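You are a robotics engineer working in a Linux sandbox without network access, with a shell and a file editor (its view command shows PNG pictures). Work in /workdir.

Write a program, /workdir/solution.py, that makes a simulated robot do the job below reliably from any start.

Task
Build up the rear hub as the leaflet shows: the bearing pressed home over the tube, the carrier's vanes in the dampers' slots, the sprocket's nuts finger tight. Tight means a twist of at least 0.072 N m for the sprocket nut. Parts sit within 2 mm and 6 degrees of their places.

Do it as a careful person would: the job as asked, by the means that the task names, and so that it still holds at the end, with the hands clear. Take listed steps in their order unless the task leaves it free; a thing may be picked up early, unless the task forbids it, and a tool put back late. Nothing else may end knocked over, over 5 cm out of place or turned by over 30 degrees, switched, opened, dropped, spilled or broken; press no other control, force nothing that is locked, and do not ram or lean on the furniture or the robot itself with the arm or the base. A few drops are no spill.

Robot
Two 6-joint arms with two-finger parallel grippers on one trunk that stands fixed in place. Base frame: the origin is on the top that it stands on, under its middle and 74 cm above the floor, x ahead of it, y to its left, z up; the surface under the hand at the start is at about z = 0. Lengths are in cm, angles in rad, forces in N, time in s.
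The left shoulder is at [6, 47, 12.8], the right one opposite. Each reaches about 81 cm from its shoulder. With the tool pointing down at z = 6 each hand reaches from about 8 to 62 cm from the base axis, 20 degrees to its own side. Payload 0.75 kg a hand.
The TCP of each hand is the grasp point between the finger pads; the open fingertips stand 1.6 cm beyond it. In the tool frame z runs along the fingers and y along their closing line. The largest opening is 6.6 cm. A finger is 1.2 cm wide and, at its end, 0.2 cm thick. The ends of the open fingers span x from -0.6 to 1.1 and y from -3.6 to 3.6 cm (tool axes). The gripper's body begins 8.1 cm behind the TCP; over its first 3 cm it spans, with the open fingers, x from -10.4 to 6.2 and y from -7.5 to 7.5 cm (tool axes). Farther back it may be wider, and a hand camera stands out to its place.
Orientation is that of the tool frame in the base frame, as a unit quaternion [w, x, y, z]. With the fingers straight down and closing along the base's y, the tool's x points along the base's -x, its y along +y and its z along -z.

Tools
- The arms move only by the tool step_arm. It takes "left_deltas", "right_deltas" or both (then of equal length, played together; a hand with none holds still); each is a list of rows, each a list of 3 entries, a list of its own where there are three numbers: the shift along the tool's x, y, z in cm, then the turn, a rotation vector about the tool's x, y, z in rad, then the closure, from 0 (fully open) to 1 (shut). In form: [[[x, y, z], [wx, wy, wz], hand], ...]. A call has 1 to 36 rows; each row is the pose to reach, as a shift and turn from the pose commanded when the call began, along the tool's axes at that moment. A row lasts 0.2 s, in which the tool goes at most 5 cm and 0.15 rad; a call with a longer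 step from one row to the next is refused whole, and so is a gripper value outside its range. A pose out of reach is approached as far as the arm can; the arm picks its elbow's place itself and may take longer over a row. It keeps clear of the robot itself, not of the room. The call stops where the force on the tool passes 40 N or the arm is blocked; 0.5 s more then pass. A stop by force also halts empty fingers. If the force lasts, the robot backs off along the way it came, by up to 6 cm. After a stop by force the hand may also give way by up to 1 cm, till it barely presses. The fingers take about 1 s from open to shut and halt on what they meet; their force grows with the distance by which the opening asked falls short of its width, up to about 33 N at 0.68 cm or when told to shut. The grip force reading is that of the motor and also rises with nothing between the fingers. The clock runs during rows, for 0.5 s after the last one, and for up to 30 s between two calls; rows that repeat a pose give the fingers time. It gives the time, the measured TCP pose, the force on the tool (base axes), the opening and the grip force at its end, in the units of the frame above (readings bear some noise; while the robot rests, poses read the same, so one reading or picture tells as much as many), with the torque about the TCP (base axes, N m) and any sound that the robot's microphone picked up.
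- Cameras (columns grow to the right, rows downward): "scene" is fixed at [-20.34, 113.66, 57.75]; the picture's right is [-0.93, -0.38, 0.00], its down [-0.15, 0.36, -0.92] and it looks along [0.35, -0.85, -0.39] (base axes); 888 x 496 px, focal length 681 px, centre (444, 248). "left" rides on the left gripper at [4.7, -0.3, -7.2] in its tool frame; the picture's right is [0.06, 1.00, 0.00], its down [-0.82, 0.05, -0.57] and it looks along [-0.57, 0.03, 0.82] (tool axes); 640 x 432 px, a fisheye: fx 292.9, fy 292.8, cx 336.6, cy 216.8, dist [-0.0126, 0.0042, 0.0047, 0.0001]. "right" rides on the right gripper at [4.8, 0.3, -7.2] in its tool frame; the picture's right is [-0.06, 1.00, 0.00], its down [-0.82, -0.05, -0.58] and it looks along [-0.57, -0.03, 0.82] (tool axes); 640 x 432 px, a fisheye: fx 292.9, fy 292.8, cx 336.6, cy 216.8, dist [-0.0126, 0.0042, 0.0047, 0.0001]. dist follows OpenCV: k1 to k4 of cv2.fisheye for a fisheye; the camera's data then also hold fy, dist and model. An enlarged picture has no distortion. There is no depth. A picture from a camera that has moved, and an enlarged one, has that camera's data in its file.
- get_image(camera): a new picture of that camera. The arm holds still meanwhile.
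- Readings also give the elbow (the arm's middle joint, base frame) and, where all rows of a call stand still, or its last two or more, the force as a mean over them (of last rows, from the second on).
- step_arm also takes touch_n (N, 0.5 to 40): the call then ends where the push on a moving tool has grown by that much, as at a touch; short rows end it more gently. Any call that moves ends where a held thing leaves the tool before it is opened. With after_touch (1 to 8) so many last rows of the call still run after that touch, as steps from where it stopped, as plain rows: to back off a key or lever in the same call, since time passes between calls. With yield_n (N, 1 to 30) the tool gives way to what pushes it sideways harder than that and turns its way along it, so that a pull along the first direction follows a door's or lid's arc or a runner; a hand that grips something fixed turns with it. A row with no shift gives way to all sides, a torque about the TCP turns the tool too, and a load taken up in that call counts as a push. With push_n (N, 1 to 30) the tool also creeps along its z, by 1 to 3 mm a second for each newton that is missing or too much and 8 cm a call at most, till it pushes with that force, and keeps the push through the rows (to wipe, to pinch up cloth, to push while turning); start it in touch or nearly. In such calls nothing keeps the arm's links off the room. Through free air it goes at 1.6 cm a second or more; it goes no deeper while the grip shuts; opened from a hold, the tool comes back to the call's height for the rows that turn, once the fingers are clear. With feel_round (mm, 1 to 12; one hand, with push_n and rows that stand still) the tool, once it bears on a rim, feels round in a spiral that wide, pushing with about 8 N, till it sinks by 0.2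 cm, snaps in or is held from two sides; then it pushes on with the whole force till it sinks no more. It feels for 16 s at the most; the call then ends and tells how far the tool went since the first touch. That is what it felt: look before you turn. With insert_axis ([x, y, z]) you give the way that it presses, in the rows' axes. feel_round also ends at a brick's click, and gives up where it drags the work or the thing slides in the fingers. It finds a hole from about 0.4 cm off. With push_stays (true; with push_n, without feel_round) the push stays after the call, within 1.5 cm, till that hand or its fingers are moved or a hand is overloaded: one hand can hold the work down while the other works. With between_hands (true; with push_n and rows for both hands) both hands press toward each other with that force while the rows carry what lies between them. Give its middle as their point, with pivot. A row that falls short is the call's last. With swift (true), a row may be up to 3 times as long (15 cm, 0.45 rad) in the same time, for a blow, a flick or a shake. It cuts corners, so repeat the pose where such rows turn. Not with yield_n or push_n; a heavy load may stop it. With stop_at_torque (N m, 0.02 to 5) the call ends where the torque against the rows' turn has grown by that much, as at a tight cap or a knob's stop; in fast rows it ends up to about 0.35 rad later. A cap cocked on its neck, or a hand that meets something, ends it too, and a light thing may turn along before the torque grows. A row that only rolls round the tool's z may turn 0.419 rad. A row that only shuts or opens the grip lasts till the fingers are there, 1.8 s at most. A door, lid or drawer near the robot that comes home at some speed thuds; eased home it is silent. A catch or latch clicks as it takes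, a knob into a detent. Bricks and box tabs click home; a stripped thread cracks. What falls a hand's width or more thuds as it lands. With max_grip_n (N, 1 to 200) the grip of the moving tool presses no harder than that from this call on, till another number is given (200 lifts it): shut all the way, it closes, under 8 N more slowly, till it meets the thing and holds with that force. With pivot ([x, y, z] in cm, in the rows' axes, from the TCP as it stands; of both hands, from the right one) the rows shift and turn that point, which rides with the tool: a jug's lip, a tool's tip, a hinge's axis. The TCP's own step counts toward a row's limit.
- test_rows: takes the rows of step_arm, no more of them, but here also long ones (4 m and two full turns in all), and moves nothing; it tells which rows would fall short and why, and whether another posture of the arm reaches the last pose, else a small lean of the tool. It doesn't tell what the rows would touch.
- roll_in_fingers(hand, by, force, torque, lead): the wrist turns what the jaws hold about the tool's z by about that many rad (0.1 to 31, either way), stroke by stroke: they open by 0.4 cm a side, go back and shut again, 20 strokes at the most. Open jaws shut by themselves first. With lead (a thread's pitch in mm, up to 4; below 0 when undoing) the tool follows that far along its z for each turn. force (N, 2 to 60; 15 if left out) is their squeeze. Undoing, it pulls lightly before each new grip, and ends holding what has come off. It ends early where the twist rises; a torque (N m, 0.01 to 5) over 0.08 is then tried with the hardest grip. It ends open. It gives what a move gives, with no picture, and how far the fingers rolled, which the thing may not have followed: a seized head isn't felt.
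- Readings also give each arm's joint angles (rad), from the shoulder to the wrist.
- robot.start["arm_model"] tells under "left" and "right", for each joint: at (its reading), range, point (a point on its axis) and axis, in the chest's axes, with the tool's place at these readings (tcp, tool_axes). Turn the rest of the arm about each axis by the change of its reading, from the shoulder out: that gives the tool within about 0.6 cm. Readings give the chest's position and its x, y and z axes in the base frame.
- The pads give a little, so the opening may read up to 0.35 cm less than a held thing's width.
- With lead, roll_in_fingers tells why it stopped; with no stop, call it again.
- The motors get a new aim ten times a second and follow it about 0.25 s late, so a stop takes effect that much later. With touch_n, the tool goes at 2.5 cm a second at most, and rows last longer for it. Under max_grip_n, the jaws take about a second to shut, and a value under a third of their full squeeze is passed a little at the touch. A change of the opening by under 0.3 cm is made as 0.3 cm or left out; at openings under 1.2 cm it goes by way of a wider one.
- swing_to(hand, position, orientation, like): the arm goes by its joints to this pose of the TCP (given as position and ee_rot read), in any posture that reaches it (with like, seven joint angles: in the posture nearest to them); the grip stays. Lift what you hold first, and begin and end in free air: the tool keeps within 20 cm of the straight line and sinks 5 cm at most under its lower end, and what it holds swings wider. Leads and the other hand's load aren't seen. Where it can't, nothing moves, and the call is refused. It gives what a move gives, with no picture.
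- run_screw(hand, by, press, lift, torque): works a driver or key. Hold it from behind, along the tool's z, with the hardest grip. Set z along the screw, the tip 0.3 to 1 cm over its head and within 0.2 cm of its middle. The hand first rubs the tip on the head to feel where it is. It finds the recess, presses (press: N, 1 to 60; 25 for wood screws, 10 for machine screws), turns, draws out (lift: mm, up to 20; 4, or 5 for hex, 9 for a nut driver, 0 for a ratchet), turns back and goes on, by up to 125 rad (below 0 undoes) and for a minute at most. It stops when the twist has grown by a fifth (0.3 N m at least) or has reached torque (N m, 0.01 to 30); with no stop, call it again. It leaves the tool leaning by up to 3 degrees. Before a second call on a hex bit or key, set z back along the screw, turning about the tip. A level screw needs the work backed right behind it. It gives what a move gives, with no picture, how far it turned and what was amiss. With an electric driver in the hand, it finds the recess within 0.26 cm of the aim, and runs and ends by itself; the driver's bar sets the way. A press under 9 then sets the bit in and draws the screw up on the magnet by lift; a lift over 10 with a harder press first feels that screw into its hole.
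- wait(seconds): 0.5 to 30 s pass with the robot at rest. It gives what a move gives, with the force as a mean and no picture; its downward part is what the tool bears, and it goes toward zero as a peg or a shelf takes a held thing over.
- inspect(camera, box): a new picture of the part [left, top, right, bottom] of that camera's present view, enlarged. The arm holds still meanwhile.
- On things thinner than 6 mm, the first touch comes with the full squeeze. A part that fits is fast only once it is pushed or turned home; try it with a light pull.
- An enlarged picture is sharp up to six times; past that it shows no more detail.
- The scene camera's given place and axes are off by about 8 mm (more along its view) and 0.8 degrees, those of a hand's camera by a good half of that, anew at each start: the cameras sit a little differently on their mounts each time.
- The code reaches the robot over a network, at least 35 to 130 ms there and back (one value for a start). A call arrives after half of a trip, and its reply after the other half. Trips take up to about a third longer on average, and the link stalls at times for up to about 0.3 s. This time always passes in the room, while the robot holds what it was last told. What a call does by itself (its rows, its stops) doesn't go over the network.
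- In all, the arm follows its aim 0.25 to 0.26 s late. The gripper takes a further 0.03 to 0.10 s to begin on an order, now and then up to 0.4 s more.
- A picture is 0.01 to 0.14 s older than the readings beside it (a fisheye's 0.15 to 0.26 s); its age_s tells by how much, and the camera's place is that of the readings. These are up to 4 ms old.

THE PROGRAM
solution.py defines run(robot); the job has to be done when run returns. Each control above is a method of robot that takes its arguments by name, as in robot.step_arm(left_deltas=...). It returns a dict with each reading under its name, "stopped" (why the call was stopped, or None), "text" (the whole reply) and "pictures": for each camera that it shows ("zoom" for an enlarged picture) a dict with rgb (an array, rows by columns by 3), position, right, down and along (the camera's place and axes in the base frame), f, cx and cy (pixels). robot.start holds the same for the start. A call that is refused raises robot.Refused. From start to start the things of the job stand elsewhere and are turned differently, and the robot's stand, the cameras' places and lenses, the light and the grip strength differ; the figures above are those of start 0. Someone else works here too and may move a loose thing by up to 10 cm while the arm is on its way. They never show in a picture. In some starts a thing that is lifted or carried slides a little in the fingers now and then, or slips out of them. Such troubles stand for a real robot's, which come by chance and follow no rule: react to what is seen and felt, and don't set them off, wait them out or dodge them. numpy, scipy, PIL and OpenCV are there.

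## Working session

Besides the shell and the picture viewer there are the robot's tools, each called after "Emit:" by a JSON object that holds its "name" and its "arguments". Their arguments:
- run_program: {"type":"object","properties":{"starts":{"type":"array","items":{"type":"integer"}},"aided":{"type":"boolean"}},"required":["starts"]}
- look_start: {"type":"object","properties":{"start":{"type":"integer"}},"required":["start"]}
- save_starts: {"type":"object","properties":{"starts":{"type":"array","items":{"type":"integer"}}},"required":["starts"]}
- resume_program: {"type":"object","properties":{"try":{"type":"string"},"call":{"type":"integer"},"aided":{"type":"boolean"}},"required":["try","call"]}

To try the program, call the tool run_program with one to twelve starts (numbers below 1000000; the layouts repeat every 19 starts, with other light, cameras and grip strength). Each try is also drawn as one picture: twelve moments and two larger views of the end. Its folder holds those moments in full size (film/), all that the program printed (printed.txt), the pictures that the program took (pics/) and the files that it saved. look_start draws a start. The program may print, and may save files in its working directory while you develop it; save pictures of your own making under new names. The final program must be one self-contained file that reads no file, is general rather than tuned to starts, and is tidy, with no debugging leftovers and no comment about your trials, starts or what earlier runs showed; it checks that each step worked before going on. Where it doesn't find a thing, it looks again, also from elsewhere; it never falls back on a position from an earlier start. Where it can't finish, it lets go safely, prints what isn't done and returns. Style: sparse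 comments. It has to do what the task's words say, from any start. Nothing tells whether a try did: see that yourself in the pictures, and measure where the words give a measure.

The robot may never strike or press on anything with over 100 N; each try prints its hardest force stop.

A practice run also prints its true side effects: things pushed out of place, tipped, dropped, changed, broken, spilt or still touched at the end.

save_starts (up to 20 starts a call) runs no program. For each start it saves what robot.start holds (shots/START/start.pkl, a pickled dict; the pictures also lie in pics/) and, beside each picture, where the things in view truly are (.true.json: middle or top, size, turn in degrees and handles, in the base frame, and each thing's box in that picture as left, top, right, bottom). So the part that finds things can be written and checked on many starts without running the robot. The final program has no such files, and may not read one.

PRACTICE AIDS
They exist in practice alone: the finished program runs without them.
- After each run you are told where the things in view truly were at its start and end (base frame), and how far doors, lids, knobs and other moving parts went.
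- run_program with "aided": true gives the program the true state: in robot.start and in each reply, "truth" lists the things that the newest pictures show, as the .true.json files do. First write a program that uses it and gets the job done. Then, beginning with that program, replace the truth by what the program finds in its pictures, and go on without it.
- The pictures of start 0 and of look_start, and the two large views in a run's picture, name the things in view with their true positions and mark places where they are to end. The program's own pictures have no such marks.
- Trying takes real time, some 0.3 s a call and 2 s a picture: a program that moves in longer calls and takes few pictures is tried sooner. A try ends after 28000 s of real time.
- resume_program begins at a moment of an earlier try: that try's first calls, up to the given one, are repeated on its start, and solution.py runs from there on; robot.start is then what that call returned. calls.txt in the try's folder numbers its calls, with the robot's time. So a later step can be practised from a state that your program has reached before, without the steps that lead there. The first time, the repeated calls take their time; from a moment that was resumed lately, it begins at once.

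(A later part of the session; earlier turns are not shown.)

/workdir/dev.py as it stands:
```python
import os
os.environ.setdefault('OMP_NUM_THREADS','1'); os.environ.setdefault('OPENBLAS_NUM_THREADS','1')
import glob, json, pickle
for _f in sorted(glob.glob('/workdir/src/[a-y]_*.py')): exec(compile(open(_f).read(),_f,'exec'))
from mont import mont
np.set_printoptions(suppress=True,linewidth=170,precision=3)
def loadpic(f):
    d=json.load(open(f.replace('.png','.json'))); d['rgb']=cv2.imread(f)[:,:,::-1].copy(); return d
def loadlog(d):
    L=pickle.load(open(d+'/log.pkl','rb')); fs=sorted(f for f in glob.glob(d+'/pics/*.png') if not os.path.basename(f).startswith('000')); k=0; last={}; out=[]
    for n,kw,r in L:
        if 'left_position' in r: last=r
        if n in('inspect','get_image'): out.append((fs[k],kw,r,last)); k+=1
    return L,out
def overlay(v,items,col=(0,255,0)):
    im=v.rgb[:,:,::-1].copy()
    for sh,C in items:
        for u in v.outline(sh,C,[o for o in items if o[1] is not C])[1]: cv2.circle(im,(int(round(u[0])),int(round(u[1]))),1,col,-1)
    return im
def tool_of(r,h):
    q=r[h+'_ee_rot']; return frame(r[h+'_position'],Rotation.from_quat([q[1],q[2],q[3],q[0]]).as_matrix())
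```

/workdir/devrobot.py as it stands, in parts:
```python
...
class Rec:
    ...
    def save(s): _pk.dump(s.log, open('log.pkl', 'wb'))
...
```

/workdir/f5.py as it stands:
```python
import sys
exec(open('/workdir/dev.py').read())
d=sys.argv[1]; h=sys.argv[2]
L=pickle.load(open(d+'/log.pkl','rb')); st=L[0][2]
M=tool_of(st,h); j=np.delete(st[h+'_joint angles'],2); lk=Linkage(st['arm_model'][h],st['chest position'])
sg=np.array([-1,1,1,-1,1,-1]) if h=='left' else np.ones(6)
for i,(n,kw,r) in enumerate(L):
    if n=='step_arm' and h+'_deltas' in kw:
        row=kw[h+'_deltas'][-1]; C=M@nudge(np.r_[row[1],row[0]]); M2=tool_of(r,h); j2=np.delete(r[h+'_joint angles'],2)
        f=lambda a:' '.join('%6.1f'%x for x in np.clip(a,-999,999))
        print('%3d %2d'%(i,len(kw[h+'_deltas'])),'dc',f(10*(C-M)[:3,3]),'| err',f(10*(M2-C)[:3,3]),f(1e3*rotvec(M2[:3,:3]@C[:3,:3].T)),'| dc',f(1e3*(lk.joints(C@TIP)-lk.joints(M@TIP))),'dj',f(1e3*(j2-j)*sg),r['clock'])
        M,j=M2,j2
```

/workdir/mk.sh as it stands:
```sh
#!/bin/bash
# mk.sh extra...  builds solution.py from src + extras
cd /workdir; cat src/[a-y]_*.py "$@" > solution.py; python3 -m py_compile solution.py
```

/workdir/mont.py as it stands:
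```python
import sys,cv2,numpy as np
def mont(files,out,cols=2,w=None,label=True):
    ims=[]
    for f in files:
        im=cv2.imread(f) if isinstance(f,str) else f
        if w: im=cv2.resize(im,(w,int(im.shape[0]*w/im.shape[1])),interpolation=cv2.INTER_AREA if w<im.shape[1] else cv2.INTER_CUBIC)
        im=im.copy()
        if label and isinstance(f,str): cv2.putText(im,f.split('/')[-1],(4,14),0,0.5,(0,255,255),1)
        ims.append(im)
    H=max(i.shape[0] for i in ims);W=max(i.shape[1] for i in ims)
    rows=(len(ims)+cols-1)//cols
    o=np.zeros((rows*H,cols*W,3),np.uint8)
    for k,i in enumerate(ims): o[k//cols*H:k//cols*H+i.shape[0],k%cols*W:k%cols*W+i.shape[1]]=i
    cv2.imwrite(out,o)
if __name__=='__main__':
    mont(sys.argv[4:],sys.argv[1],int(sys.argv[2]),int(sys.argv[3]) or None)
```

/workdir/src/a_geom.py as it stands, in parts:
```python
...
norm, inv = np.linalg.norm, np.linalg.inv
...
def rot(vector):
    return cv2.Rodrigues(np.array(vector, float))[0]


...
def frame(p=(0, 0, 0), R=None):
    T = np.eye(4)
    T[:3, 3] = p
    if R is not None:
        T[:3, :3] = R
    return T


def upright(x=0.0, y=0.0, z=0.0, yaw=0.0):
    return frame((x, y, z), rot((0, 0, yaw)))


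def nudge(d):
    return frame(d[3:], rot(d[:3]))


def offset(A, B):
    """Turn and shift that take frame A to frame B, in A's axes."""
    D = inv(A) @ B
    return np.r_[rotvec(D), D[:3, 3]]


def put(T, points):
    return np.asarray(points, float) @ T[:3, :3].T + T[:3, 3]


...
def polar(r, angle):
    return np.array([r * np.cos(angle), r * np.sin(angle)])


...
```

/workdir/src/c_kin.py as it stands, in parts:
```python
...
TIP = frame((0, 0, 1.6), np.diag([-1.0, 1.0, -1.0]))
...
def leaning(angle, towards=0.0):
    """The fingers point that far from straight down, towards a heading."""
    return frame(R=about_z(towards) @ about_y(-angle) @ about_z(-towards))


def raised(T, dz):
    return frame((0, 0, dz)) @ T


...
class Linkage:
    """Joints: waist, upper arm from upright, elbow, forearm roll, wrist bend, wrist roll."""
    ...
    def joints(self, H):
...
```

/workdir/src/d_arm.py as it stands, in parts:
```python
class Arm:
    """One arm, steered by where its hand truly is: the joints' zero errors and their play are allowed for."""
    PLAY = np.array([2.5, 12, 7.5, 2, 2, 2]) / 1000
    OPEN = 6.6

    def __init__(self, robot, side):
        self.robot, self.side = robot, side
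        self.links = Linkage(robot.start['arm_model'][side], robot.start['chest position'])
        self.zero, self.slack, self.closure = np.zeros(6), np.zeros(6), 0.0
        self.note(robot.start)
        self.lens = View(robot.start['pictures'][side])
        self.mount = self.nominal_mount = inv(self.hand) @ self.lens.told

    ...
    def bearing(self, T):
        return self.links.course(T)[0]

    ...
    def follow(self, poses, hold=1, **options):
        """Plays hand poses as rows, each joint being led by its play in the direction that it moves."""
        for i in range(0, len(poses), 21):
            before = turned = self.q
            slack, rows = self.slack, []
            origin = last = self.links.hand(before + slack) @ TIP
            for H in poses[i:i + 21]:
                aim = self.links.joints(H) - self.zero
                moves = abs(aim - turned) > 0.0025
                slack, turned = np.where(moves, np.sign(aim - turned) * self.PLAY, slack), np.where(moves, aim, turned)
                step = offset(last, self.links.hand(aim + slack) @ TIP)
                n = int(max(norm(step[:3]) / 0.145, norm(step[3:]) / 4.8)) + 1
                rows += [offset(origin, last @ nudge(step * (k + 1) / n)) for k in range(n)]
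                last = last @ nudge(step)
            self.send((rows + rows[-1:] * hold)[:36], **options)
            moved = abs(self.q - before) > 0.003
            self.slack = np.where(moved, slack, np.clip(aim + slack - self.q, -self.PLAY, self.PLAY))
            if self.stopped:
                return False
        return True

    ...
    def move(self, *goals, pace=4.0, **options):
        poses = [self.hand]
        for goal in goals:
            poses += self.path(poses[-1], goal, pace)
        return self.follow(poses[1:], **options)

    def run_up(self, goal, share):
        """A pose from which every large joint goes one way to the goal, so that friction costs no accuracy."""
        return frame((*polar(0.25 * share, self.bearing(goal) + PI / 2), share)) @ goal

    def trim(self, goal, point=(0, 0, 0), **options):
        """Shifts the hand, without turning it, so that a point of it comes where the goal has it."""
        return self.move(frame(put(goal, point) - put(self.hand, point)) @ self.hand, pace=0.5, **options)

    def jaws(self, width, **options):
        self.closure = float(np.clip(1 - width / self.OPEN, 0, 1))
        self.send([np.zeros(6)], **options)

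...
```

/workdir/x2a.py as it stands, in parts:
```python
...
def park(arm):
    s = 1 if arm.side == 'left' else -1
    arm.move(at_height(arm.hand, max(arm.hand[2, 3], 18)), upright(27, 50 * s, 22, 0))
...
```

```bash
cd /workdir && cat > f6.py <<'E'
import sys
exec(open('/workdir/dev.py').read())
d=sys.argv[1]; h='right'
L=pickle.load(open(d+'/log.pkl','rb')); st=L[0][2]; lk=Linkage(st['arm_model'][h],st['chest position'])
C=tool_of(L[3][2],h); j0=np.delete(L[3][2][h+'_joint angles'],2); c0=lk.joints(C@TIP)
for i,(n,kw,r) in list(enumerate(L))[4:]:
    row=kw[h+'_deltas'][-1]; C=C@nudge(np.r_[row[1],row[0]]); M=tool_of(r,h); j=np.delete(r[h+'_joint angles'],2)
    f=lambda a:' '.join('%6.1f'%x for x in np.clip(a,-999,999))
    e=offset(C,M)
    print('%3d %2d z %.2f'%(i,len(kw[h+'_deltas']),C[2,3]),'| err',f(10*e[3:]),'| c-q',f(1e3*(lk.joints(C@TIP)-c0-(j-j0)))[7:],r[h+'_contact_force'])
E
python3 f6.py runs/010_start9
```

```text
  4  1 z 17.14 | err   -0.7   -0.1   -1.9 | c-q   -0.2    5.0    0.0   -2.8    0.0 [2.0, 3.3, 0.9]
  5  1 z 16.94 | err   -1.0    0.6   -2.2 | c-q   -0.3    6.8    0.0   -3.5    0.1 [1.7, 4.3, 1.5]
  6  1 z 16.74 | err   -1.1    0.8   -4.0 | c-q    0.6   11.6   -0.0   -8.2    0.1 [2.5, 2.0, 0.6]
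  7  1 z 16.54 | err   -1.6    0.6   -5.0 | c-q    0.6   15.3   -0.0   -7.9    0.1 [1.3, 1.8, 0.8]
  8  1 z 16.34 | err   -2.3    0.5   -5.7 | c-q    0.6   15.9   -0.0   -7.5    0.2 [0.7, 2.7, 1.5]
  9  1 z 16.14 | err   -1.2    0.5   -3.9 | c-q    0.7   10.4   -0.0   -5.2    0.2 [2.4, 3.7, 0.3]
 10  1 z 15.94 | err   -1.5    0.7   -4.7 | c-q    0.9   13.9   -0.0   -6.7    0.2 [1.3, 2.5, 0.4]
 11  1 z 15.74 | err   -1.3    0.7   -4.1 | c-q    1.1   11.2   -0.0   -6.3    0.3 [0.7, 3.0, 1.2]
 12  1 z 15.54 | err   -1.3    0.6   -4.0 | c-q    1.3    8.5   -0.0   -3.8    0.3 [1.4, 2.7, 1.9]
 13  1 z 15.34 | err   -0.7    0.6   -2.6 | c-q    1.6    4.7   -0.0   -1.3    0.3 [1.8, 2.7, 1.1]
 14  1 z 15.14 | err   -0.7    0.7   -3.7 | c-q    3.9    6.9   -0.0   -2.8    0.4 [1.3, 2.6, 0.9]
 15  1 z 14.94 | err   -1.1    0.8   -4.8 | c-q    4.3    7.9   -0.0   -6.2    0.4 [1.2, 3.1, 0.7]
 16  1 z 14.74 | err   -1.2    0.7   -4.8 | c-q    4.7    8.9   -0.0   -5.7    0.4 [1.7, 2.8, 0.7]
 17  1 z 14.54 | err   -1.4    0.6   -5.6 | c-q    5.2   10.8   -0.0   -5.1    0.5 [1.4, 3.0, 1.1]
 18  1 z 14.34 | err   -1.4    0.6   -5.8 | c-q    5.8    9.7   -0.1   -4.4    0.5 [1.5, 2.5, 0.8]
 19  1 z 14.14 | err   -1.8    0.9   -7.4 | c-q    6.3   14.4   -0.1   -6.8   -0.5 [1.9, 1.8, 0.7]
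 20  1 z 13.94 | err   -1.4    1.2   -8.2 | c-q    7.0   14.1   -0.1  -10.1   -0.4 [1.0, 1.0, 1.6]
 21  1 z 13.74 | err   -1.6    1.0   -7.7 | c-q    7.6   12.8   -0.1   -7.4   -0.4 [1.0, 2.4, 0.3]
 22  1 z 13.54 | err   -2.1    1.4   -8.6 | c-q    8.3   15.3   -0.1   -6.7   -0.4 [0.3, 2.1, 0.6]
 23  1 z 13.34 | err   -1.8    1.2   -8.5 | c-q    9.1   11.8   -0.1   -5.9   -0.3 [1.1, 1.6, 0.6]
 24  1 z 13.14 | err   -2.0    0.9   -9.6 | c-q    9.9   14.2   -0.1   -7.1   -0.3 [1.0, 0.9, 0.7]
 25  1 z 12.94 | err   -1.5    1.1   -7.8 | c-q   10.7    8.6   -0.1   -2.4   -0.3 [0.8, 1.6, 0.7]
 26  1 z 12.74 | err   -2.0    1.3   -8.8 | c-q   11.6   10.9   -0.1   -3.5   -0.3 [1.0, 1.1, 0.5]
 27  1 z 12.54 | err   -2.4    1.2  -10.0 | c-q   12.6   14.1   -0.1   -4.7   -0.2 [0.3, 1.2, 0.7]
 28  2 z 20.34 | err   -0.2   -0.0   -6.6 | c-q   11.1    1.6   -0.1    3.3    1.4 [-1.8, -3.6, -1.2]
 29  2 z 17.34 | err   -2.6    0.1   -6.5 | c-q    0.0   21.0    0.0   -7.0    0.0 [1.8, 2.5, 1.3]
 30  1 z 17.14 | err   -2.1   -0.1   -5.1 | c-q    0.8   15.0    0.0   -6.8    0.0 [1.3, 2.5, 1.4]
 31  1 z 16.94 | err   -1.7    0.1   -5.2 | c-q    0.7   16.8    0.0   -8.5    0.1 [0.5, 2.5, 1.0]
 32  1 z 16.74 | err   -1.6   -0.1   -4.7 | c-q    0.6   15.6   -0.0   -8.2    0.1 [1.8, 3.2, 1.4]
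 33  1 z 16.54 | err   -1.5   -0.1   -4.1 | c-q    0.6   11.3   -0.0   -5.9    0.1 [2.1, 1.8, 1.4]
 34  1 z 16.34 | err   -1.7    0.2   -4.4 | c-q    0.6   12.9   -0.0   -5.5    0.2 [1.2, 3.1, 1.5]
 35  1 z 16.14 | err   -1.3    0.4   -4.1 | c-q    0.7   10.4    2.0   -5.2    0.2 [1.9, 2.8, 0.3]
 36  1 z 15.94 | err   -1.7    0.4   -4.5 | c-q    0.9   11.9    2.0   -4.7    0.2 [2.2, 2.7, 0.3]
 37  1 z 15.74 | err   -1.0    0.5   -2.7 | c-q    1.1    6.2    2.0   -2.3    0.3 [2.1, 3.3, 1.9]
 38  1 z 15.54 | err   -1.4    0.5   -3.5 | c-q    1.3    6.5    2.0   -1.8    0.3 [1.4, 4.7, 0.4]
 39  1 z 15.34 | err   -0.5    0.5   -3.2 | c-q    1.6    5.7    2.0   -3.3    0.3 [1.8, 3.4, 1.0]
 40  1 z 15.14 | err   -1.1    0.5   -4.7 | c-q    3.9    8.9    2.0   -4.8    0.4 [1.6, 2.2, 1.4]
 41  1 z 14.94 | err   -1.3    0.5   -5.0 | c-q    4.3   10.9    2.0   -6.2    0.4 [2.1, 3.3, 0.6]
 42  1 z 14.74 | err   -2.0    0.3   -6.0 | c-q    4.7   11.9    2.0   -5.7    0.4 [1.5, 2.6, 0.0]
 43  1 z 14.54 | err   -2.0    0.6   -6.5 | c-q    5.2   12.8    2.0   -5.1    0.5 [1.2, 1.4, 0.3]
 44  1 z 14.34 | err   -0.9    0.5   -5.0 | c-q    5.8    6.7    1.9   -2.4    0.5 [1.2, 2.9, 0.8]
 45  1 z 14.14 | err   -0.6    0.5   -4.9 | c-q    6.3    5.4    1.9   -3.8    0.5 [0.5, 2.6, 1.5]
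 46  1 z 13.94 | err   -0.6    0.5   -4.7 | c-q    7.0    2.1    1.9   -1.1    0.6 [0.9, 2.7, 1.2]
 47  1 z 13.74 | err   -0.8    0.5   -5.3 | c-q    7.6    4.8    1.9   -2.4    0.6 [1.4, 2.0, 1.4]
 48  1 z 13.54 | err   -0.5    0.6   -5.9 | c-q    8.3    6.3    1.9   -4.7    0.6 [0.4, 0.7, 0.1]
 49  1 z 13.34 | err   -0.9    0.6   -6.3 | c-q    9.1    4.8    1.9   -2.9    0.7 [1.3, 1.8, 1.7]
 50  1 z 13.14 | err   -1.3    0.6   -8.2 | c-q    9.9   10.2    1.9   -7.1    0.7 [0.6, 1.0, 1.0]
 51  1 z 12.94 | err   -2.2    0.7   -9.3 | c-q   10.7   12.6    1.9   -4.4   -0.3 [1.2, 1.6, 1.3]
 52  1 z 12.74 | err   -1.9    0.6   -9.0 | c-q   11.6   10.9    1.9   -3.5   -0.3 [0.9, 0.4, 1.1]
 53  1 z 12.54 | err   -2.1    0.6  -10.0 | c-q   12.6   12.1    1.9   -4.7   -0.2 [0.9, 1.1, 1.4]
 54  2 z 20.34 | err    2.1    0.6   -1.5 | c-q   13.1  -17.4    1.9    8.3   -0.6 [-0.8, -2.0, -1.1]
 55  2 z 17.34 | err   -1.2    0.6   -6.2 | c-q    3.0   15.0    2.0   -9.0    0.0 [0.7, 2.1, 1.9]
 56  3 z 16.34 | err   -0.7    0.7   -3.8 | c-q    2.6    7.9    2.0   -5.5    0.2 [1.7, 2.9, 1.0]
 57  3 z 15.34 | err   -2.2    0.7   -7.5 | c-q    3.6   16.7    2.0   -7.3    0.3 [1.4, 1.7, 0.4]
 58  3 z 14.34 | err   -2.3    0.6   -7.9 | c-q    5.8   14.7    1.9   -5.4    0.5 [0.7, 1.6, 1.1]
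 59  3 z 13.34 | err   -0.9    0.6   -6.4 | c-q    9.1    4.8    1.9   -2.9   -0.3 [1.4, 1.8, 0.3]
 60  3 z 12.34 | err   -0.6    0.7   -8.1 | c-q   13.5    3.3    1.8   -1.8   -0.2 [1.2, 1.4, 1.5]
 61  2 z 20.34 | err    0.1    0.7   -4.5 | c-q   13.1   -8.4    1.9   12.3   -0.6 [-1.3, -2.7, -1.6]
 62  2 z 17.34 | err   -0.8    0.6   -2.2 | c-q    3.0    2.0    2.0    2.0    0.0 [1.6, 3.4, 0.9]
 63 10 z 16.34 | err   -1.4    0.9   -4.8 | c-q    2.6    8.9    2.0   -3.5    0.2 [1.8, 2.0, 1.4]
 64 10 z 15.34 | err   -2.1    1.1   -7.6 | c-q    5.6   16.7    2.0   -8.3   -0.7 [1.0, 2.2, 1.7]
 65 10 z 14.34 | err   -1.3    1.1   -6.7 | c-q    7.8    9.7    1.9   -5.4   -0.5 [1.4, 2.0, 0.8]
 66 10 z 13.34 | err   -1.6    1.0   -7.7 | c-q   11.1    8.8    1.9   -2.9   -0.3 [-0.2, 1.6, 0.7]
 67 10 z 12.34 | err   -1.1    1.1   -9.2 | c-q   15.5    7.3    1.8   -3.8   -0.2 [0.9, 2.0, 1.4]
 68  2 z 20.34 | err    2.2    1.1   -1.3 | c-q   15.1  -18.4    1.9    8.3   -0.6 [-0.9, -0.7, -1.7]
 69  2 z 17.34 | err   -0.6    1.1   -7.1 | c-q    5.0   15.0    2.0  -12.0   -1.0 [0.9, 3.6, 0.8]
 70  1 z 16.34 | err   -1.6    0.9   -7.9 | c-q    4.6   19.9    2.0  -12.5   -0.8 [1.5, 2.1, 1.3]
 71  1 z 15.34 | err   -1.4    1.2   -7.4 | c-q    5.6   14.7    2.0  -10.3   -0.7 [1.7, 2.2, 1.1]
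 72  1 z 14.34 | err   -0.3    1.2   -6.3 | c-q    7.8    8.7    1.9   -7.4   -0.5 [1.0, 2.7, -0.3]
 73  1 z 13.34 | err   -1.0    0.8   -8.5 | c-q   11.1    9.8    1.9   -7.9   -0.3 [1.1, 2.5, 0.7]
 74  1 z 12.34 | err   -1.6    1.0  -10.8 | c-q   15.5   10.3    1.8   -6.8   -0.2 [0.9, 1.2, -0.3]
```

```bash
cd /workdir && python3 - <<'E'
s=open('/workdir/src/d_arm.py').read()
a=s.index('    def trim('); b=s.index('    def jaws(')
s=s[:a]+'''    def settle(self, goal, point=(0, 0, 0), side=0.04, depth=0.1, tries=7):
        """Sinks onto the goal in shrinking steps; small misses to the side are left to the wrist, which sticks least."""
        for _ in range(tries):
            H = self.hand
            miss = put(goal, point) - put(H, point)
            if norm(miss[:2]) < side and abs(miss[2]) < depth:
                return True
            wrist = put(H, (0, 0, self.links.palm))
            lever = put(H, point) - wrist
            swing = rot(np.cross(lever, miss * (1, 1, 0) * (norm(miss[:2]) > side / 2)) / (lever @ lever))
            H = frame(wrist, swing) @ frame(-wrist) @ H
            if norm(offset(goal, H)[:3]) > self.ASKEW:
                H = goal
            short = 0.3 * max(-miss[2] - depth / 2, 0)
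            self.move(raised(H, put(goal, point)[2] - put(H, point)[2] + short), pace=0.5)
        return False

    def sink(self, depth, pace=0.4, **options):
        return self.move(raised(self.hand, -depth), pace=pace, **options)

'''+s[b:]
s=s.replace("    OPEN = 6.6\n","    OPEN, ASKEW = 6.6, 0.016\n")
open('/workdir/src/d_arm.py','w').write(s)
E
cat > x3.py <<'E'
def run(robot):
    robot = Rec(robot)
    rng = np.random.default_rng(1)
    try:
        arms = [Arm(robot, 'left'), Arm(robot, 'right')]
        for a in arms: park(a)
        for arm in arms:
            s = 1 if arm.side == 'left' else -1
            E = []; N = []
            for k in range(7):
                r = (30, 40, 46, 50, 52, 54, 48)[k]; b = -s * rng.uniform(1.0, 1.2)
                G = frame(arm.links.shoulder * (1, 1, 0)) @ upright(*polar(r, b), 11, b + rng.uniform(-1, 1))
                arm.move(arm.run_up(G, 3), arm.run_up(G, 1.6), pace=3); arm.move(raised(G, .8), pace=.5); e0 = offset(raised(G, .8), arm.hand)
                n = robot.n; arm.settle(G); e1 = offset(G, arm.hand); N.append(robot.n - n)
                arm.sink(.6); e2 = offset(raised(G, -.6), arm.hand)
                arm.sink(1); e3 = offset(raised(G, -1.6), arm.hand)
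                E.append([[np.degrees(norm(e[:2])), np.degrees(abs(e[2])), 10 * norm(e[3:5]), 10 * e[5]] for e in (e0, e1, e2, e3)])
            E = np.array(E); print(arm.side, N, 'rms', np.sqrt((E ** 2).mean(0)).round(2).tolist(), 'max xy', E[:, :, 2].max(0).round(1))
            park(arm)
    finally:
        robot.save()
E
./mk.sh devrobot.py x2a.py x3.py
```

```text
(no output)
```

Emit:
{"name": "run_program", "arguments": {"starts": [4,9,16]}}

```text
start 4: the program ran to its end; ended at 185 s after 135 calls; force stops 0; side effects: none; picture: runs/011_start4/film.png
truly, at the start (base frame, cm): rear wheel hub middle [43.4, 1.9, 3.5], turned -154.0 degrees; distance tube middle [8.3, 10.1, 2.4], turned 143.0 degrees; rubber damper middle [28.1, -5.4, 1.2], turned 37.0 degrees; rubber damper middle [28.7, -18.8, 1.2], turned -175.0 degrees; rubber damper middle [41.0, -38.3, 1.2], turned 133.0 degrees; rubber damper middle [25.7, -30.7, 1.2], turned 82.0 degrees; sprocket carrier middle [43.2, -19.5, 2.3], turned -14.0 degrees; rear sprocket middle [39.5, 26.0, 2.5], turned -90.0 degrees; wheel bearing middle [29.0, 11.3, 0.6], turned 64.0 degrees; sprocket nut middle [19.5, -7.3, 0.5], turned -149.0 degrees; sprocket nut middle [22.6, 7.7, 0.5], turned -40.0 degrees; sprocket nut middle [25.4, 24.9, 0.5], turned 107.0 degrees; sprocket nut middle [39.9, 17.8, 0.5], turned 20.0 degrees; leaflet middle [67.4, 11.6, 13.3], turned -90.0 degrees
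truly, at the end (base frame, cm): rear wheel hub middle [43.4, 1.9, 3.5], turned -154.0 degrees; distance tube middle [8.3, 10.1, 2.4], turned 143.0 degrees; rubber damper middle [28.1, -5.4, 1.2], turned 37.0 degrees; rubber damper middle [28.7, -18.8, 1.2], turned -175.0 degrees; rubber damper middle [41.0, -38.3, 1.2], turned 133.0 degrees; rubber damper middle [25.7, -30.7, 1.2], turned 82.0 degrees; sprocket carrier middle [43.2, -19.5, 2.3], turned -14.0 degrees; rear sprocket middle [39.5, 26.0, 2.5], turned -90.0 degrees; wheel bearing middle [29.0, 11.3, 0.6], turned 64.0 degrees; sprocket nut middle [19.5, -7.3, 0.5], turned -149.0 degrees; sprocket nut middle [22.6, 7.7, 0.5], turned -40.0 degrees; sprocket nut middle [25.4, 24.9, 0.5], turned 107.0 degrees; sprocket nut middle [39.9, 17.8, 0.5], turned 20.0 degrees
left [7, 3, 7, 7, 7, 7, 2] rms [[0.2, 0.18, 0.91, 1.17], [0.43, 0.13, 0.99, 1.14], [0.48, 0.12, 1.31, 1.82], [0.49, 0.12, 1.31, 0.87]] max xy [1.6 2.  2.2 2.2]
right [5, 7, 3, 3, 2, 7, 7] rms [[0.18, 0.04, 1.0, 1.57], [0.31, 0.08, 0.69, 1.62], [0.37, 0.07, 0.94, 1.14], [0.32, 0.07, 0.68, 1.38]] max xy [2.1 1.2 1.5 1.1]

start 9: the program ran to its end; ended at 174 s after 128 calls; force stops 0; side effects: none; picture: runs/011_start9/film.png
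truly, at the start (base frame, cm): rear wheel hub middle [30.5, -5.0, 3.5], turned -80.0 degrees; distance tube middle [23.4, -25.2, 2.4], turned 53.0 degrees; rubber damper middle [11.3, -25.2, 1.2], turned -97.0 degrees; rubber damper middle [41.7, -48.6, 1.2], turned 30.0 degrees; rubber damper middle [46.7, -0.8, 1.2], turned 32.0 degrees; rubber damper middle [25.1, -44.7, 1.2], turned -112.0 degrees; sprocket carrier middle [35.2, -26.0, 2.3], turned 45.0 degrees; rear sprocket middle [39.5, 16.0, 2.5], turned -90.0 degrees; wheel bearing middle [42.5, -40.6, 0.6], turned 166.0 degrees; sprocket nut middle [31.1, 30.3, 0.5], turned 79.0 degrees; sprocket nut middle [48.8, 20.2, 0.5], turned 105.0 degrees; sprocket nut middle [11.2, 19.5, 0.5], turned -33.0 degrees; sprocket nut middle [49.4, 6.2, 0.5], turned -89.0 degrees; leaflet middle [63.2, -5.5, 13.3], turned -95.0 degrees
truly, at the end (base frame, cm): rear wheel hub middle [30.5, -5.0, 3.5], turned -80.0 degrees; distance tube middle [23.4, -25.2, 2.4], turned 53.0 degrees; rubber damper middle [11.3, -25.2, 1.2], turned -97.0 degrees; rubber damper middle [41.7, -48.6, 1.2], turned 30.0 degrees; rubber damper middle [46.7, -0.8, 1.2], turned 32.0 degrees; rubber damper middle [25.1, -44.7, 1.2], turned -112.0 degrees; sprocket carrier middle [35.2, -26.0, 2.3], turned 45.0 degrees; rear sprocket middle [39.5, 16.0, 2.5], turned -90.0 degrees; wheel bearing middle [42.5, -40.6, 0.6], turned 166.0 degrees; sprocket nut middle [31.1, 30.3, 0.5], turned 79.0 degrees; sprocket nut middle [11.2, 19.5, 0.5], turned -33.0 degrees; sprocket nut middle [49.4, 6.2, 0.5], turned -89.0 degrees
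left [5, 7, 7, 5, 4, 7, 7] rms [[0.25, 0.18, 0.91, 1.36], [0.55, 0.15, 0.83, 0.68], [0.67, 0.17, 0.71, 1.72], [0.73, 0.2, 1.16, 2.09]] max xy [1.4 1.5 1.3 1.7]
right [2, 3, 2, 2, 7, 7, 2] rms [[0.29, 0.12, 1.3, 1.93], [0.42, 0.13, 0.43, 0.73], [0.42, 0.15, 0.67, 1.59], [0.44, 0.2, 1.06, 1.61]] max xy [2.1 0.9 0.9 1.4]

start 16: the program ran to its end; ended at 197 s after 149 calls; force stops 0; side effects: none; picture: runs/011_start16/film.png
truly, at the start (base frame, cm): rear wheel hub middle [31.7, 10.5, 3.5], turned -91.0 degrees; distance tube middle [46.1, 17.4, 2.4], turned -43.0 degrees; rubber damper middle [31.4, -38.8, 1.2], turned -91.0 degrees; rubber damper middle [29.3, -13.2, 1.2], turned -50.0 degrees; rubber damper middle [35.7, -27.5, 1.2], turned -150.0 degrees; rubber damper middle [59.6, -26.0, 1.2], turned -37.0 degrees; sprocket carrier middle [43.0, -8.3, 2.3], turned -88.0 degrees; rear sprocket middle [39.5, 31.0, 2.5], turned -90.0 degrees; wheel bearing middle [14.7, -8.4, 0.6], turned 29.0 degrees; sprocket nut middle [20.7, 12.4, 0.5], turned -149.0 degrees; sprocket nut middle [21.0, 31.5, 0.5], turned 105.0 degrees; sprocket nut middle [44.9, 46.3, 0.5], turned -72.0 degrees; sprocket nut middle [9.1, 29.2, 0.5], turned -98.0 degrees; leaflet middle [64.6, 9.3, 13.3], turned -94.0 degrees
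truly, at the end (base frame, cm): rear wheel hub middle [31.7, 10.5, 3.5], turned -91.0 degrees; distance tube middle [46.1, 17.4, 2.4], turned -43.0 degrees; rubber damper middle [31.4, -38.8, 1.2], turned -91.0 degrees; rubber damper middle [29.3, -13.2, 1.2], turned -50.0 degrees; rubber damper middle [35.7, -27.5, 1.2], turned -150.0 degrees; rubber damper middle [59.6, -26.0, 1.2], turned -37.0 degrees; sprocket carrier middle [43.0, -8.3, 2.3], turned -88.0 degrees; rear sprocket middle [39.5, 31.0, 2.5], turned -90.0 degrees; wheel bearing middle [14.7, -8.4, 0.6], turned 29.0 degrees; sprocket nut middle [20.7, 12.4, 0.5], turned -149.0 degrees; sprocket nut middle [21.0, 31.5, 0.5], turned 105.0 degrees; sprocket nut middle [44.9, 46.3, 0.5], turned -72.0 degrees; sprocket nut middle [9.1, 29.2, 0.5], turned -98.0 degrees
left [4, 7, 7, 7, 7, 3, 7] rms [[0.28, 0.17, 1.09, 2.31], [0.7, 0.14, 1.28, 1.36], [0.7, 0.14, 1.28, 1.38], [0.7, 0.14, 1.26, 1.75]] max xy [2.1 2.6 1.8 2.2]
right [7, 7, 7, 7, 7, 7, 4] rms [[0.34, 0.14, 0.76, 2.76], [0.58, 0.17, 0.92, 0.56], [0.61, 0.17, 1.14, 0.84], [0.65, 0.17, 1.17, 0.82]] max xy [1.2 1.4 1.8 2.1]
```

```bash
cd /workdir && python3 f5.py runs/011_start16 left | head -48 | cut -c1-175
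```

```text
  1 11 dc -126.1  182.6    5.6 | err    1.7    1.1   -0.7   -4.4   -3.5   -4.5 | dc  575.0 -531.2  492.8   -1.5   19.9  572.5 dj  583.0 -527.0  490.0   -7.0   16.0  585.0 2.8
  3 17 dc  -67.9 -295.9  -99.3 | err    1.2    0.5    3.4    0.1   -8.5    4.7 | dc -999.0  362.0   17.9    4.6 -356.3 -999.0 dj -999.0  356.0   12.0   14.0 -349.0 -999.0 11.5
  4  3 dc   -7.0   -3.9   -5.7 | err    0.5   -1.0    0.2    5.4   -5.5    1.8 | dc  -19.6   -2.3   22.4  -11.2  -34.5  -14.3 dj  -25.0    2.0   18.0   -4.0  -33.0  -23.0 12.6
  5  3 dc    0.8    1.5   -7.3 | err   -0.9   -1.7   -0.6   -7.6    3.3    1.4 | dc    0.0   11.6   13.6    7.3  -15.4   -1.2 dj   -1.0   14.0   14.0   -0.0  -21.0   -0.0 13.8
  6  2 dc   -0.1    2.0   -0.3 | err    0.5   -0.2   -1.2   -2.3   -3.4   -2.0 | dc   -0.0    0.4    0.7    4.1    8.2   -1.4 dj    1.0    0.0    5.0    7.0    0.0   -1.0 14.8
  7  2 dc    1.8   -4.6    5.4 | err   -2.1    4.6   -4.3   18.3    9.5    2.0 | dc    0.0   -1.5  -17.7   -2.1    2.4    0.8 dj   -1.0    0.0   -4.0   -3.0    7.0   -0.0 15.8
  8  2 dc    0.1   -0.5    0.1 | err    0.1    0.0    0.3    0.5   -1.1   -2.0 | dc    0.0   -0.1   -0.2   -0.6   -2.3    0.2 dj   -0.0    0.0   -1.0   -0.0    0.0   -0.0 16.8
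  9  3 dc   -1.8    3.5  -10.6 | err    2.0   -4.0    4.6  -12.2   -6.1    0.1 | dc   -0.0    9.9   27.7    0.1  -24.0   -0.2 dj   -0.0   10.0   10.0    2.0  -19.0    1.0 18.0
 10  4 dc   -0.0    0.0  -10.0 | err    0.2   -0.0   -0.1    0.0    0.0   -2.0 | dc   -0.0   13.4   21.4    0.1  -34.8   -0.3 dj    1.0   14.0   21.0   -2.0  -37.0   -0.0 19.3
 11  8 dc   73.1  -72.9   32.1 | err    0.6    1.8   -1.1   -1.8   -1.4    1.1 | dc   88.5  267.0 -446.3  -13.6  165.9   22.2 dj   91.0  264.0 -436.0  -10.0  159.0   25.0 21.5
 12  3 dc   -2.6   -2.7   -7.2 | err   -0.5   -1.3   -1.0    2.3    9.2    4.5 | dc  -13.1   10.5   10.3    8.3  -18.7  -12.8 dj  -12.0   17.0    3.0    1.0  -14.0  -14.0 22.7
 13  3 dc   -0.1    0.7   -5.0 | err   -0.5    0.3    0.3   -3.5   -0.4    0.1 | dc   -0.0    4.5   11.2    1.5  -12.5   -0.4 dj   -2.0    0.0   16.0   -0.0  -16.0   -0.0 23.9
 14  2 dc    0.5   -0.2   -1.8 | err   -0.2   -0.4    1.0    1.0    0.4    0.0 | dc   -0.0    1.6    3.8    1.5   -7.7   -0.4 dj   -0.0    2.0    2.0   -0.0   -5.0   -0.0 24.9
 15  2 dc    0.2    0.3   -1.2 | err    0.3    0.3   -0.9    4.1   -3.5   -0.0 | dc   -0.0    1.1    2.6    1.7   -2.8   -0.5 dj   -1.0    3.0    0.0    9.0    0.0   -7.0 25.8
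 16  2 dc   -0.4   -0.3    0.6 | err    0.2    0.3   -0.8    3.6   -1.9   -0.0 | dc    0.0   -0.6   -1.3   -2.4    1.4    0.7 dj   -0.0    0.0    0.0   -0.0    0.0   -0.0 26.8
 17  2 dc   -0.2   -0.3    0.8 | err   -0.4   -0.3   -0.9   -0.0    3.3   -8.0 | dc   -0.0   -0.8   -1.7   -1.7    1.4    0.5 dj   -0.0    0.0    0.0   -5.0    0.0   10.0 27.8
 18  2 dc    0.7    1.1    0.9 | err   -1.0   -0.6   -0.9   -5.6    5.7   -0.9 | dc   -0.0   -0.8   -1.9    6.4    5.8   -0.7 dj   -0.0    0.0    0.0   -0.0    4.0   -0.0 28.8
 19  2 dc    0.8   -0.2    0.9 | err    0.8    1.3   -0.9    8.6   -4.8    2.0 | dc    0.0   -0.9   -1.9    2.8   -0.1   -0.8 dj   -0.0    0.0    0.0    8.0    0.0   -3.0 29.8
 20  3 dc   -0.7    1.2  -10.4 | err    0.6   -1.0    5.5  -11.4   -5.5    0.1 | dc   -0.0   12.9   18.2    0.0  -20.1   -0.2 dj   -0.0    6.0   12.0    2.0  -18.0   -0.0 30.9
 21  4 dc   -0.0   -0.0  -10.0 | err   -0.2    0.2   -0.5    2.0   -0.2    0.1 | dc   -0.0   10.4   20.4    0.1  -30.8   -0.3 dj   -0.0   10.0   23.0   -0.0  -31.0   -2.0 32.3
 22 13 dc   19.0  -59.9   32.5 | err    0.7    0.9   -1.3    2.3   -0.3   -0.1 | dc  -25.3  164.8 -357.2  -14.9  178.6  999.0 dj  -25.0  166.0 -356.0  -12.0  178.0  999.0 35.5
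 23  3 dc   -2.7   -1.7   -6.9 | err   -0.1    0.1   -0.5   -0.1    0.1    0.3 | dc   -7.3    3.3   18.1    1.0  -23.3   -7.1 dj   -7.0    4.0   19.0   -0.0  -23.0   -6.0 36.7
 24  3 dc    0.0    0.0   -5.4 | err    0.1   -1.6    1.2    2.8    0.5   -0.0 | dc    0.0    3.5   12.9    0.0  -16.3   -0.0 dj   -2.0    6.0    3.0   -0.0  -10.0   -1.0 37.9
 25  2 dc    0.7    1.7   -2.5 | err   -0.2    0.4   -0.8   -2.0   -1.0    0.7 | dc    0.0    1.6    5.8    7.5   -1.7   -0.6 dj   -0.0    2.0   11.0    9.0   -7.0   -2.0 38.9
 26  2 dc   -1.2   -1.1   -0.0 | err   -0.0    0.5   -0.6    2.8    0.8   -0.8 | dc    0.0   -0.0   -0.0   -7.9   -1.9    0.7 dj   -0.0    0.0    0.0   -9.0    0.0   -0.0 39.8
 27  2 dc    1.4    0.3    0.6 | err   -1.1   -0.2   -1.0    0.3    5.9    0.8 | dc   -0.0   -0.4   -1.4    6.9   -0.4   -0.5 dj   -0.0    2.0    0.0    2.0    0.0   -0.0 40.8
 28  2 dc    0.4   -0.2    1.0 | err   -0.4    0.4   -1.1    1.2    2.1    0.0 | dc    0.0   -0.7   -2.3    1.3    1.0   -0.2 dj   -0.0    0.0    2.0   -0.0    0.0   -0.0 41.8
 29  2 dc    1.6   -2.6    4.0 | err   -0.2    1.2   -2.1    7.2    1.9   -0.0 | dc    0.0   -0.8  -12.3    0.8    0.5   -0.2 dj   -0.0    0.0   -7.0    5.0    1.0   -0.0 42.8
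 30  2 dc   -1.3    1.6   -0.7 | err    0.8   -0.2    1.8    0.3   -5.1   -0.1 | dc   -0.0    0.5    1.7   -1.9    8.1    0.3 dj   -0.0    0.0   -7.0   -0.0   13.0   -2.0 43.7
 31  3 dc   -1.5    2.8  -12.3 | err    0.5   -1.7    4.3  -13.2   -7.3   -0.0 | dc    0.1    8.3   28.8    0.0  -22.0   -0.2 dj   -0.0    2.0   27.0   -0.0  -27.0   -0.0 44.9
 32  4 dc    0.0    0.0  -10.0 | err    0.3   -0.6   -1.1    1.1    1.7   -0.0 | dc    0.0    7.9   21.7    0.1  -29.6   -0.3 dj   -0.0   10.0   20.0   -0.0  -31.0   -0.0 46.3
 33  5 dc  -24.0  -57.7   33.3 | err   -0.5    1.1   -0.2    2.4    0.9   -0.6 | dc  -95.4  123.9 -314.0   -6.7  177.9   37.3 dj  -96.0  122.0 -309.0   -5.0  178.0   37.0 47.9
 34  3 dc   -2.1   -1.9   -7.9 | err    1.8   -1.2   -0.3    1.5   -1.2    1.7 | dc   -5.0    3.8   20.1   -0.7  -26.5   -4.8 dj   -3.0   13.0    7.0   -0.0  -19.0   -4.0 49.1
 35  3 dc   -1.7    1.1   -5.5 | err    0.1   -0.1    0.9   -2.0   -0.8   -0.1 | dc    0.0    1.9   15.3   -5.5   -8.9    0.4 dj   -0.0    0.0   14.0   -7.0   -9.0   -0.0 50.2
 36  2 dc    0.0    0.0   -2.3 | err   -0.5    0.6   -0.7    4.1    1.9   -0.0 | dc    0.0    0.9    6.3   -0.0   -7.2    0.0 dj   -0.0    1.0    8.0   -0.0   -5.0   -0.0 51.2
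 37  2 dc    0.4   -0.5   -0.1 | err   -0.4    0.5   -0.1    2.5    2.1   -0.0 | dc    0.0    0.0    0.2    0.9   -3.4   -0.1 dj   -0.0    0.0    0.0   -0.0   -2.0   -0.0 52.2
 38  2 dc    0.4   -0.5    0.1 | err   -0.0   -0.4   -1.2   -3.1    1.5    0.0 | dc   -0.0   -0.0   -0.3    0.9   -2.8   -0.1 dj   -0.0    2.0    0.0   -0.0   -7.0   -0.0 53.2
 39  2 dc    1.1   -1.9    5.6 | err   -1.0    1.5   -5.1    7.8    4.4    0.0 | dc    0.0   -0.5  -18.0    1.0    9.5   -0.1 dj   -0.0    0.0   -1.0   -0.0    2.0   -0.0 54.2
 40  2 dc   -0.0    0.8    0.7 | err    0.4    0.1    1.0    2.0   -2.4   -0.0 | dc    0.0   -0.3   -1.8    1.3    5.8   -0.1 dj   -0.0    0.0   -6.0    3.0   10.0   -0.0 55.2
 41  2 dc   -0.5   -0.1   -0.9 | err    0.6   -0.1    1.1   -0.9   -1.0   -0.0 | dc   -0.0    0.3    2.3   -2.4   -2.4    0.2 dj   -0.0    0.0   -1.0   -0.0    0.0   -0.0 56.1
 42  3 dc   -1.0    2.3  -11.2 | err   -0.0   -1.1    3.4   -8.2   -3.4    0.0 | dc   -0.0    5.8   27.8    0.0  -20.2    0.1 dj   -0.0    0.0   26.0   -1.0  -22.0   -0.0 57.3
 43  4 dc   -0.0    0.0  -10.0 | err    0.2   -0.6    0.7   -4.1   -1.9    0.1 | dc   -0.0    5.4   24.5   -0.0  -29.9    0.1 dj   -0.0    5.0   23.0   -0.0  -32.0   -0.0 58.7
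 44 10 dc   37.5   -5.2   31.9 | err   -0.3    0.5   -2.3    4.2    4.3    2.4 | dc   61.4   69.4 -225.6    2.5  146.6  770.1 dj   61.0   72.0 -219.0    1.0  143.0  768.0 61.3
 45  3 dc   -3.1   -1.6    6.8 | err   -0.0    0.5  -14.8   23.2   11.8   -2.9 | dc   -7.7  -27.3   24.8    2.5  -27.4   -5.0 dj   -5.0   -4.0   28.0    2.0  -29.0   -2.0 62.5
 46  2 dc    0.2   -0.8   -4.1 | err    0.6    0.0    4.3    0.6   -1.2    0.0 | dc   -0.0    0.7   12.6   -1.1  -17.3    0.1 dj   -0.0    0.0    2.0   -0.0   -6.0   -0.0 63.4
 47  2 dc   -1.1   -0.2   -4.3 | err    0.4   -0.7    0.9   -5.3   -2.3   -0.1 | dc   -0.0    0.7   13.1   -5.4  -12.5    0.1 dj   -2.0    0.0   12.0   -3.0  -14.0   -0.0 64.4
 48  2 dc    0.1    0.9   -1.9 | err   -0.4   -0.7    0.1   -4.6    0.4   -0.0 | dc    0.0    0.4    5.7    2.4   -2.2   -0.1 dj   -0.0   -1.0    7.0   -0.0   -7.0   -0.0 65.4
 49  2 dc    0.6    0.9   -0.6 | err   -0.3    0.4   -1.2    2.2    0.2    1.1 | dc   -0.0    0.1    1.9    4.8    0.4   -0.2 dj   -0.0    0.0    6.0    5.0   -1.0   -1.0 66.4
```

```bash
cd /workdir && python3 - <<'E'
s=open('/workdir/src/d_arm.py').read()
a=s.index('    def settle('); b=s.index('    def sink(')
s=s[:a]+'''    def line_up(self, goal, point=(0, 0, 0), within=0.05, variant=0):
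        """Sinks towards the goal in steps until a point of the hand is right over its place."""
        for _ in range(6):
            H = self.hand
            miss = put(goal, point) - put(H, point)
            if norm(miss[:2]) < within:
                return True
            out = np.r_[polar(1, self.bearing(H)), 0]
            drop = np.clip(max(0.12, 3 * abs(miss @ out) * (variant == 0)), 0, max(-miss[2], 0) / 2)
            if variant == 1:
                H = H @ frame(point); H = frame(H[:3, 3]) @ leaning(np.clip(miss @ out, -.15, .15) / self.links.palm, self.bearing(H)) @ frame(-H[:3, 3]) @ H @ inv(frame(point))
            self.move(frame((*miss[:2], -drop)) @ H, pace=0.5)
        return False

'''+s[b:]
s=s.replace("moves = abs(aim - turned) > 0.0025","moves = abs(aim - turned) > self.PLAY / 5 + 0.0005")
open('/workdir/src/d_arm.py','w').write(s)
E
cat > x3.py <<'E'
def run(robot):
    robot = Rec(robot)
    try:
        arms = [Arm(robot, 'left'), Arm(robot, 'right')]
        for a in arms: park(a)
        for arm in arms:
          s = 1 if arm.side == 'left' else -1
          for variant in (0, 1):
            E = []; N = []; rng = np.random.default_rng(1)
            for k in range(7):
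                r = (30, 40, 46, 50, 52, 54, 48)[k]; b = -s * rng.uniform(1.0, 1.2)
                G = frame(arm.links.shoulder * (1, 1, 0)) @ upright(*polar(r, b), 11, b + rng.uniform(-1, 1))
                arm.move(arm.run_up(G, 3.5), pace=3, hold=0); arm.move(raised(G, 2.5), raised(G, 1.5), pace=.5); e0 = offset(raised(G, 1.5), arm.hand)
                n = robot.n; arm.line_up(G, variant=variant); e1 = offset(G, arm.hand); N.append(robot.n - n)
                arm.sink(e1[5] + .2); e2 = offset(raised(G, -.2), arm.hand)
                E.append([[np.degrees(norm(e[:2])), np.degrees(abs(e[2])), 10 * norm(e[3:5]), 10 * e[5]] for e in (e0, e1, e2)])
            E = np.array(E); print(arm.side, variant, N, 'rms', np.sqrt((E ** 2).mean(0)).round(2).tolist(), 'max xy', E[:, :, 2].max(0).round(1))
          park(arm)
    finally:
        robot.save()
E
./mk.sh devrobot.py x2a.py x3.py
```

```text
(no output)
```

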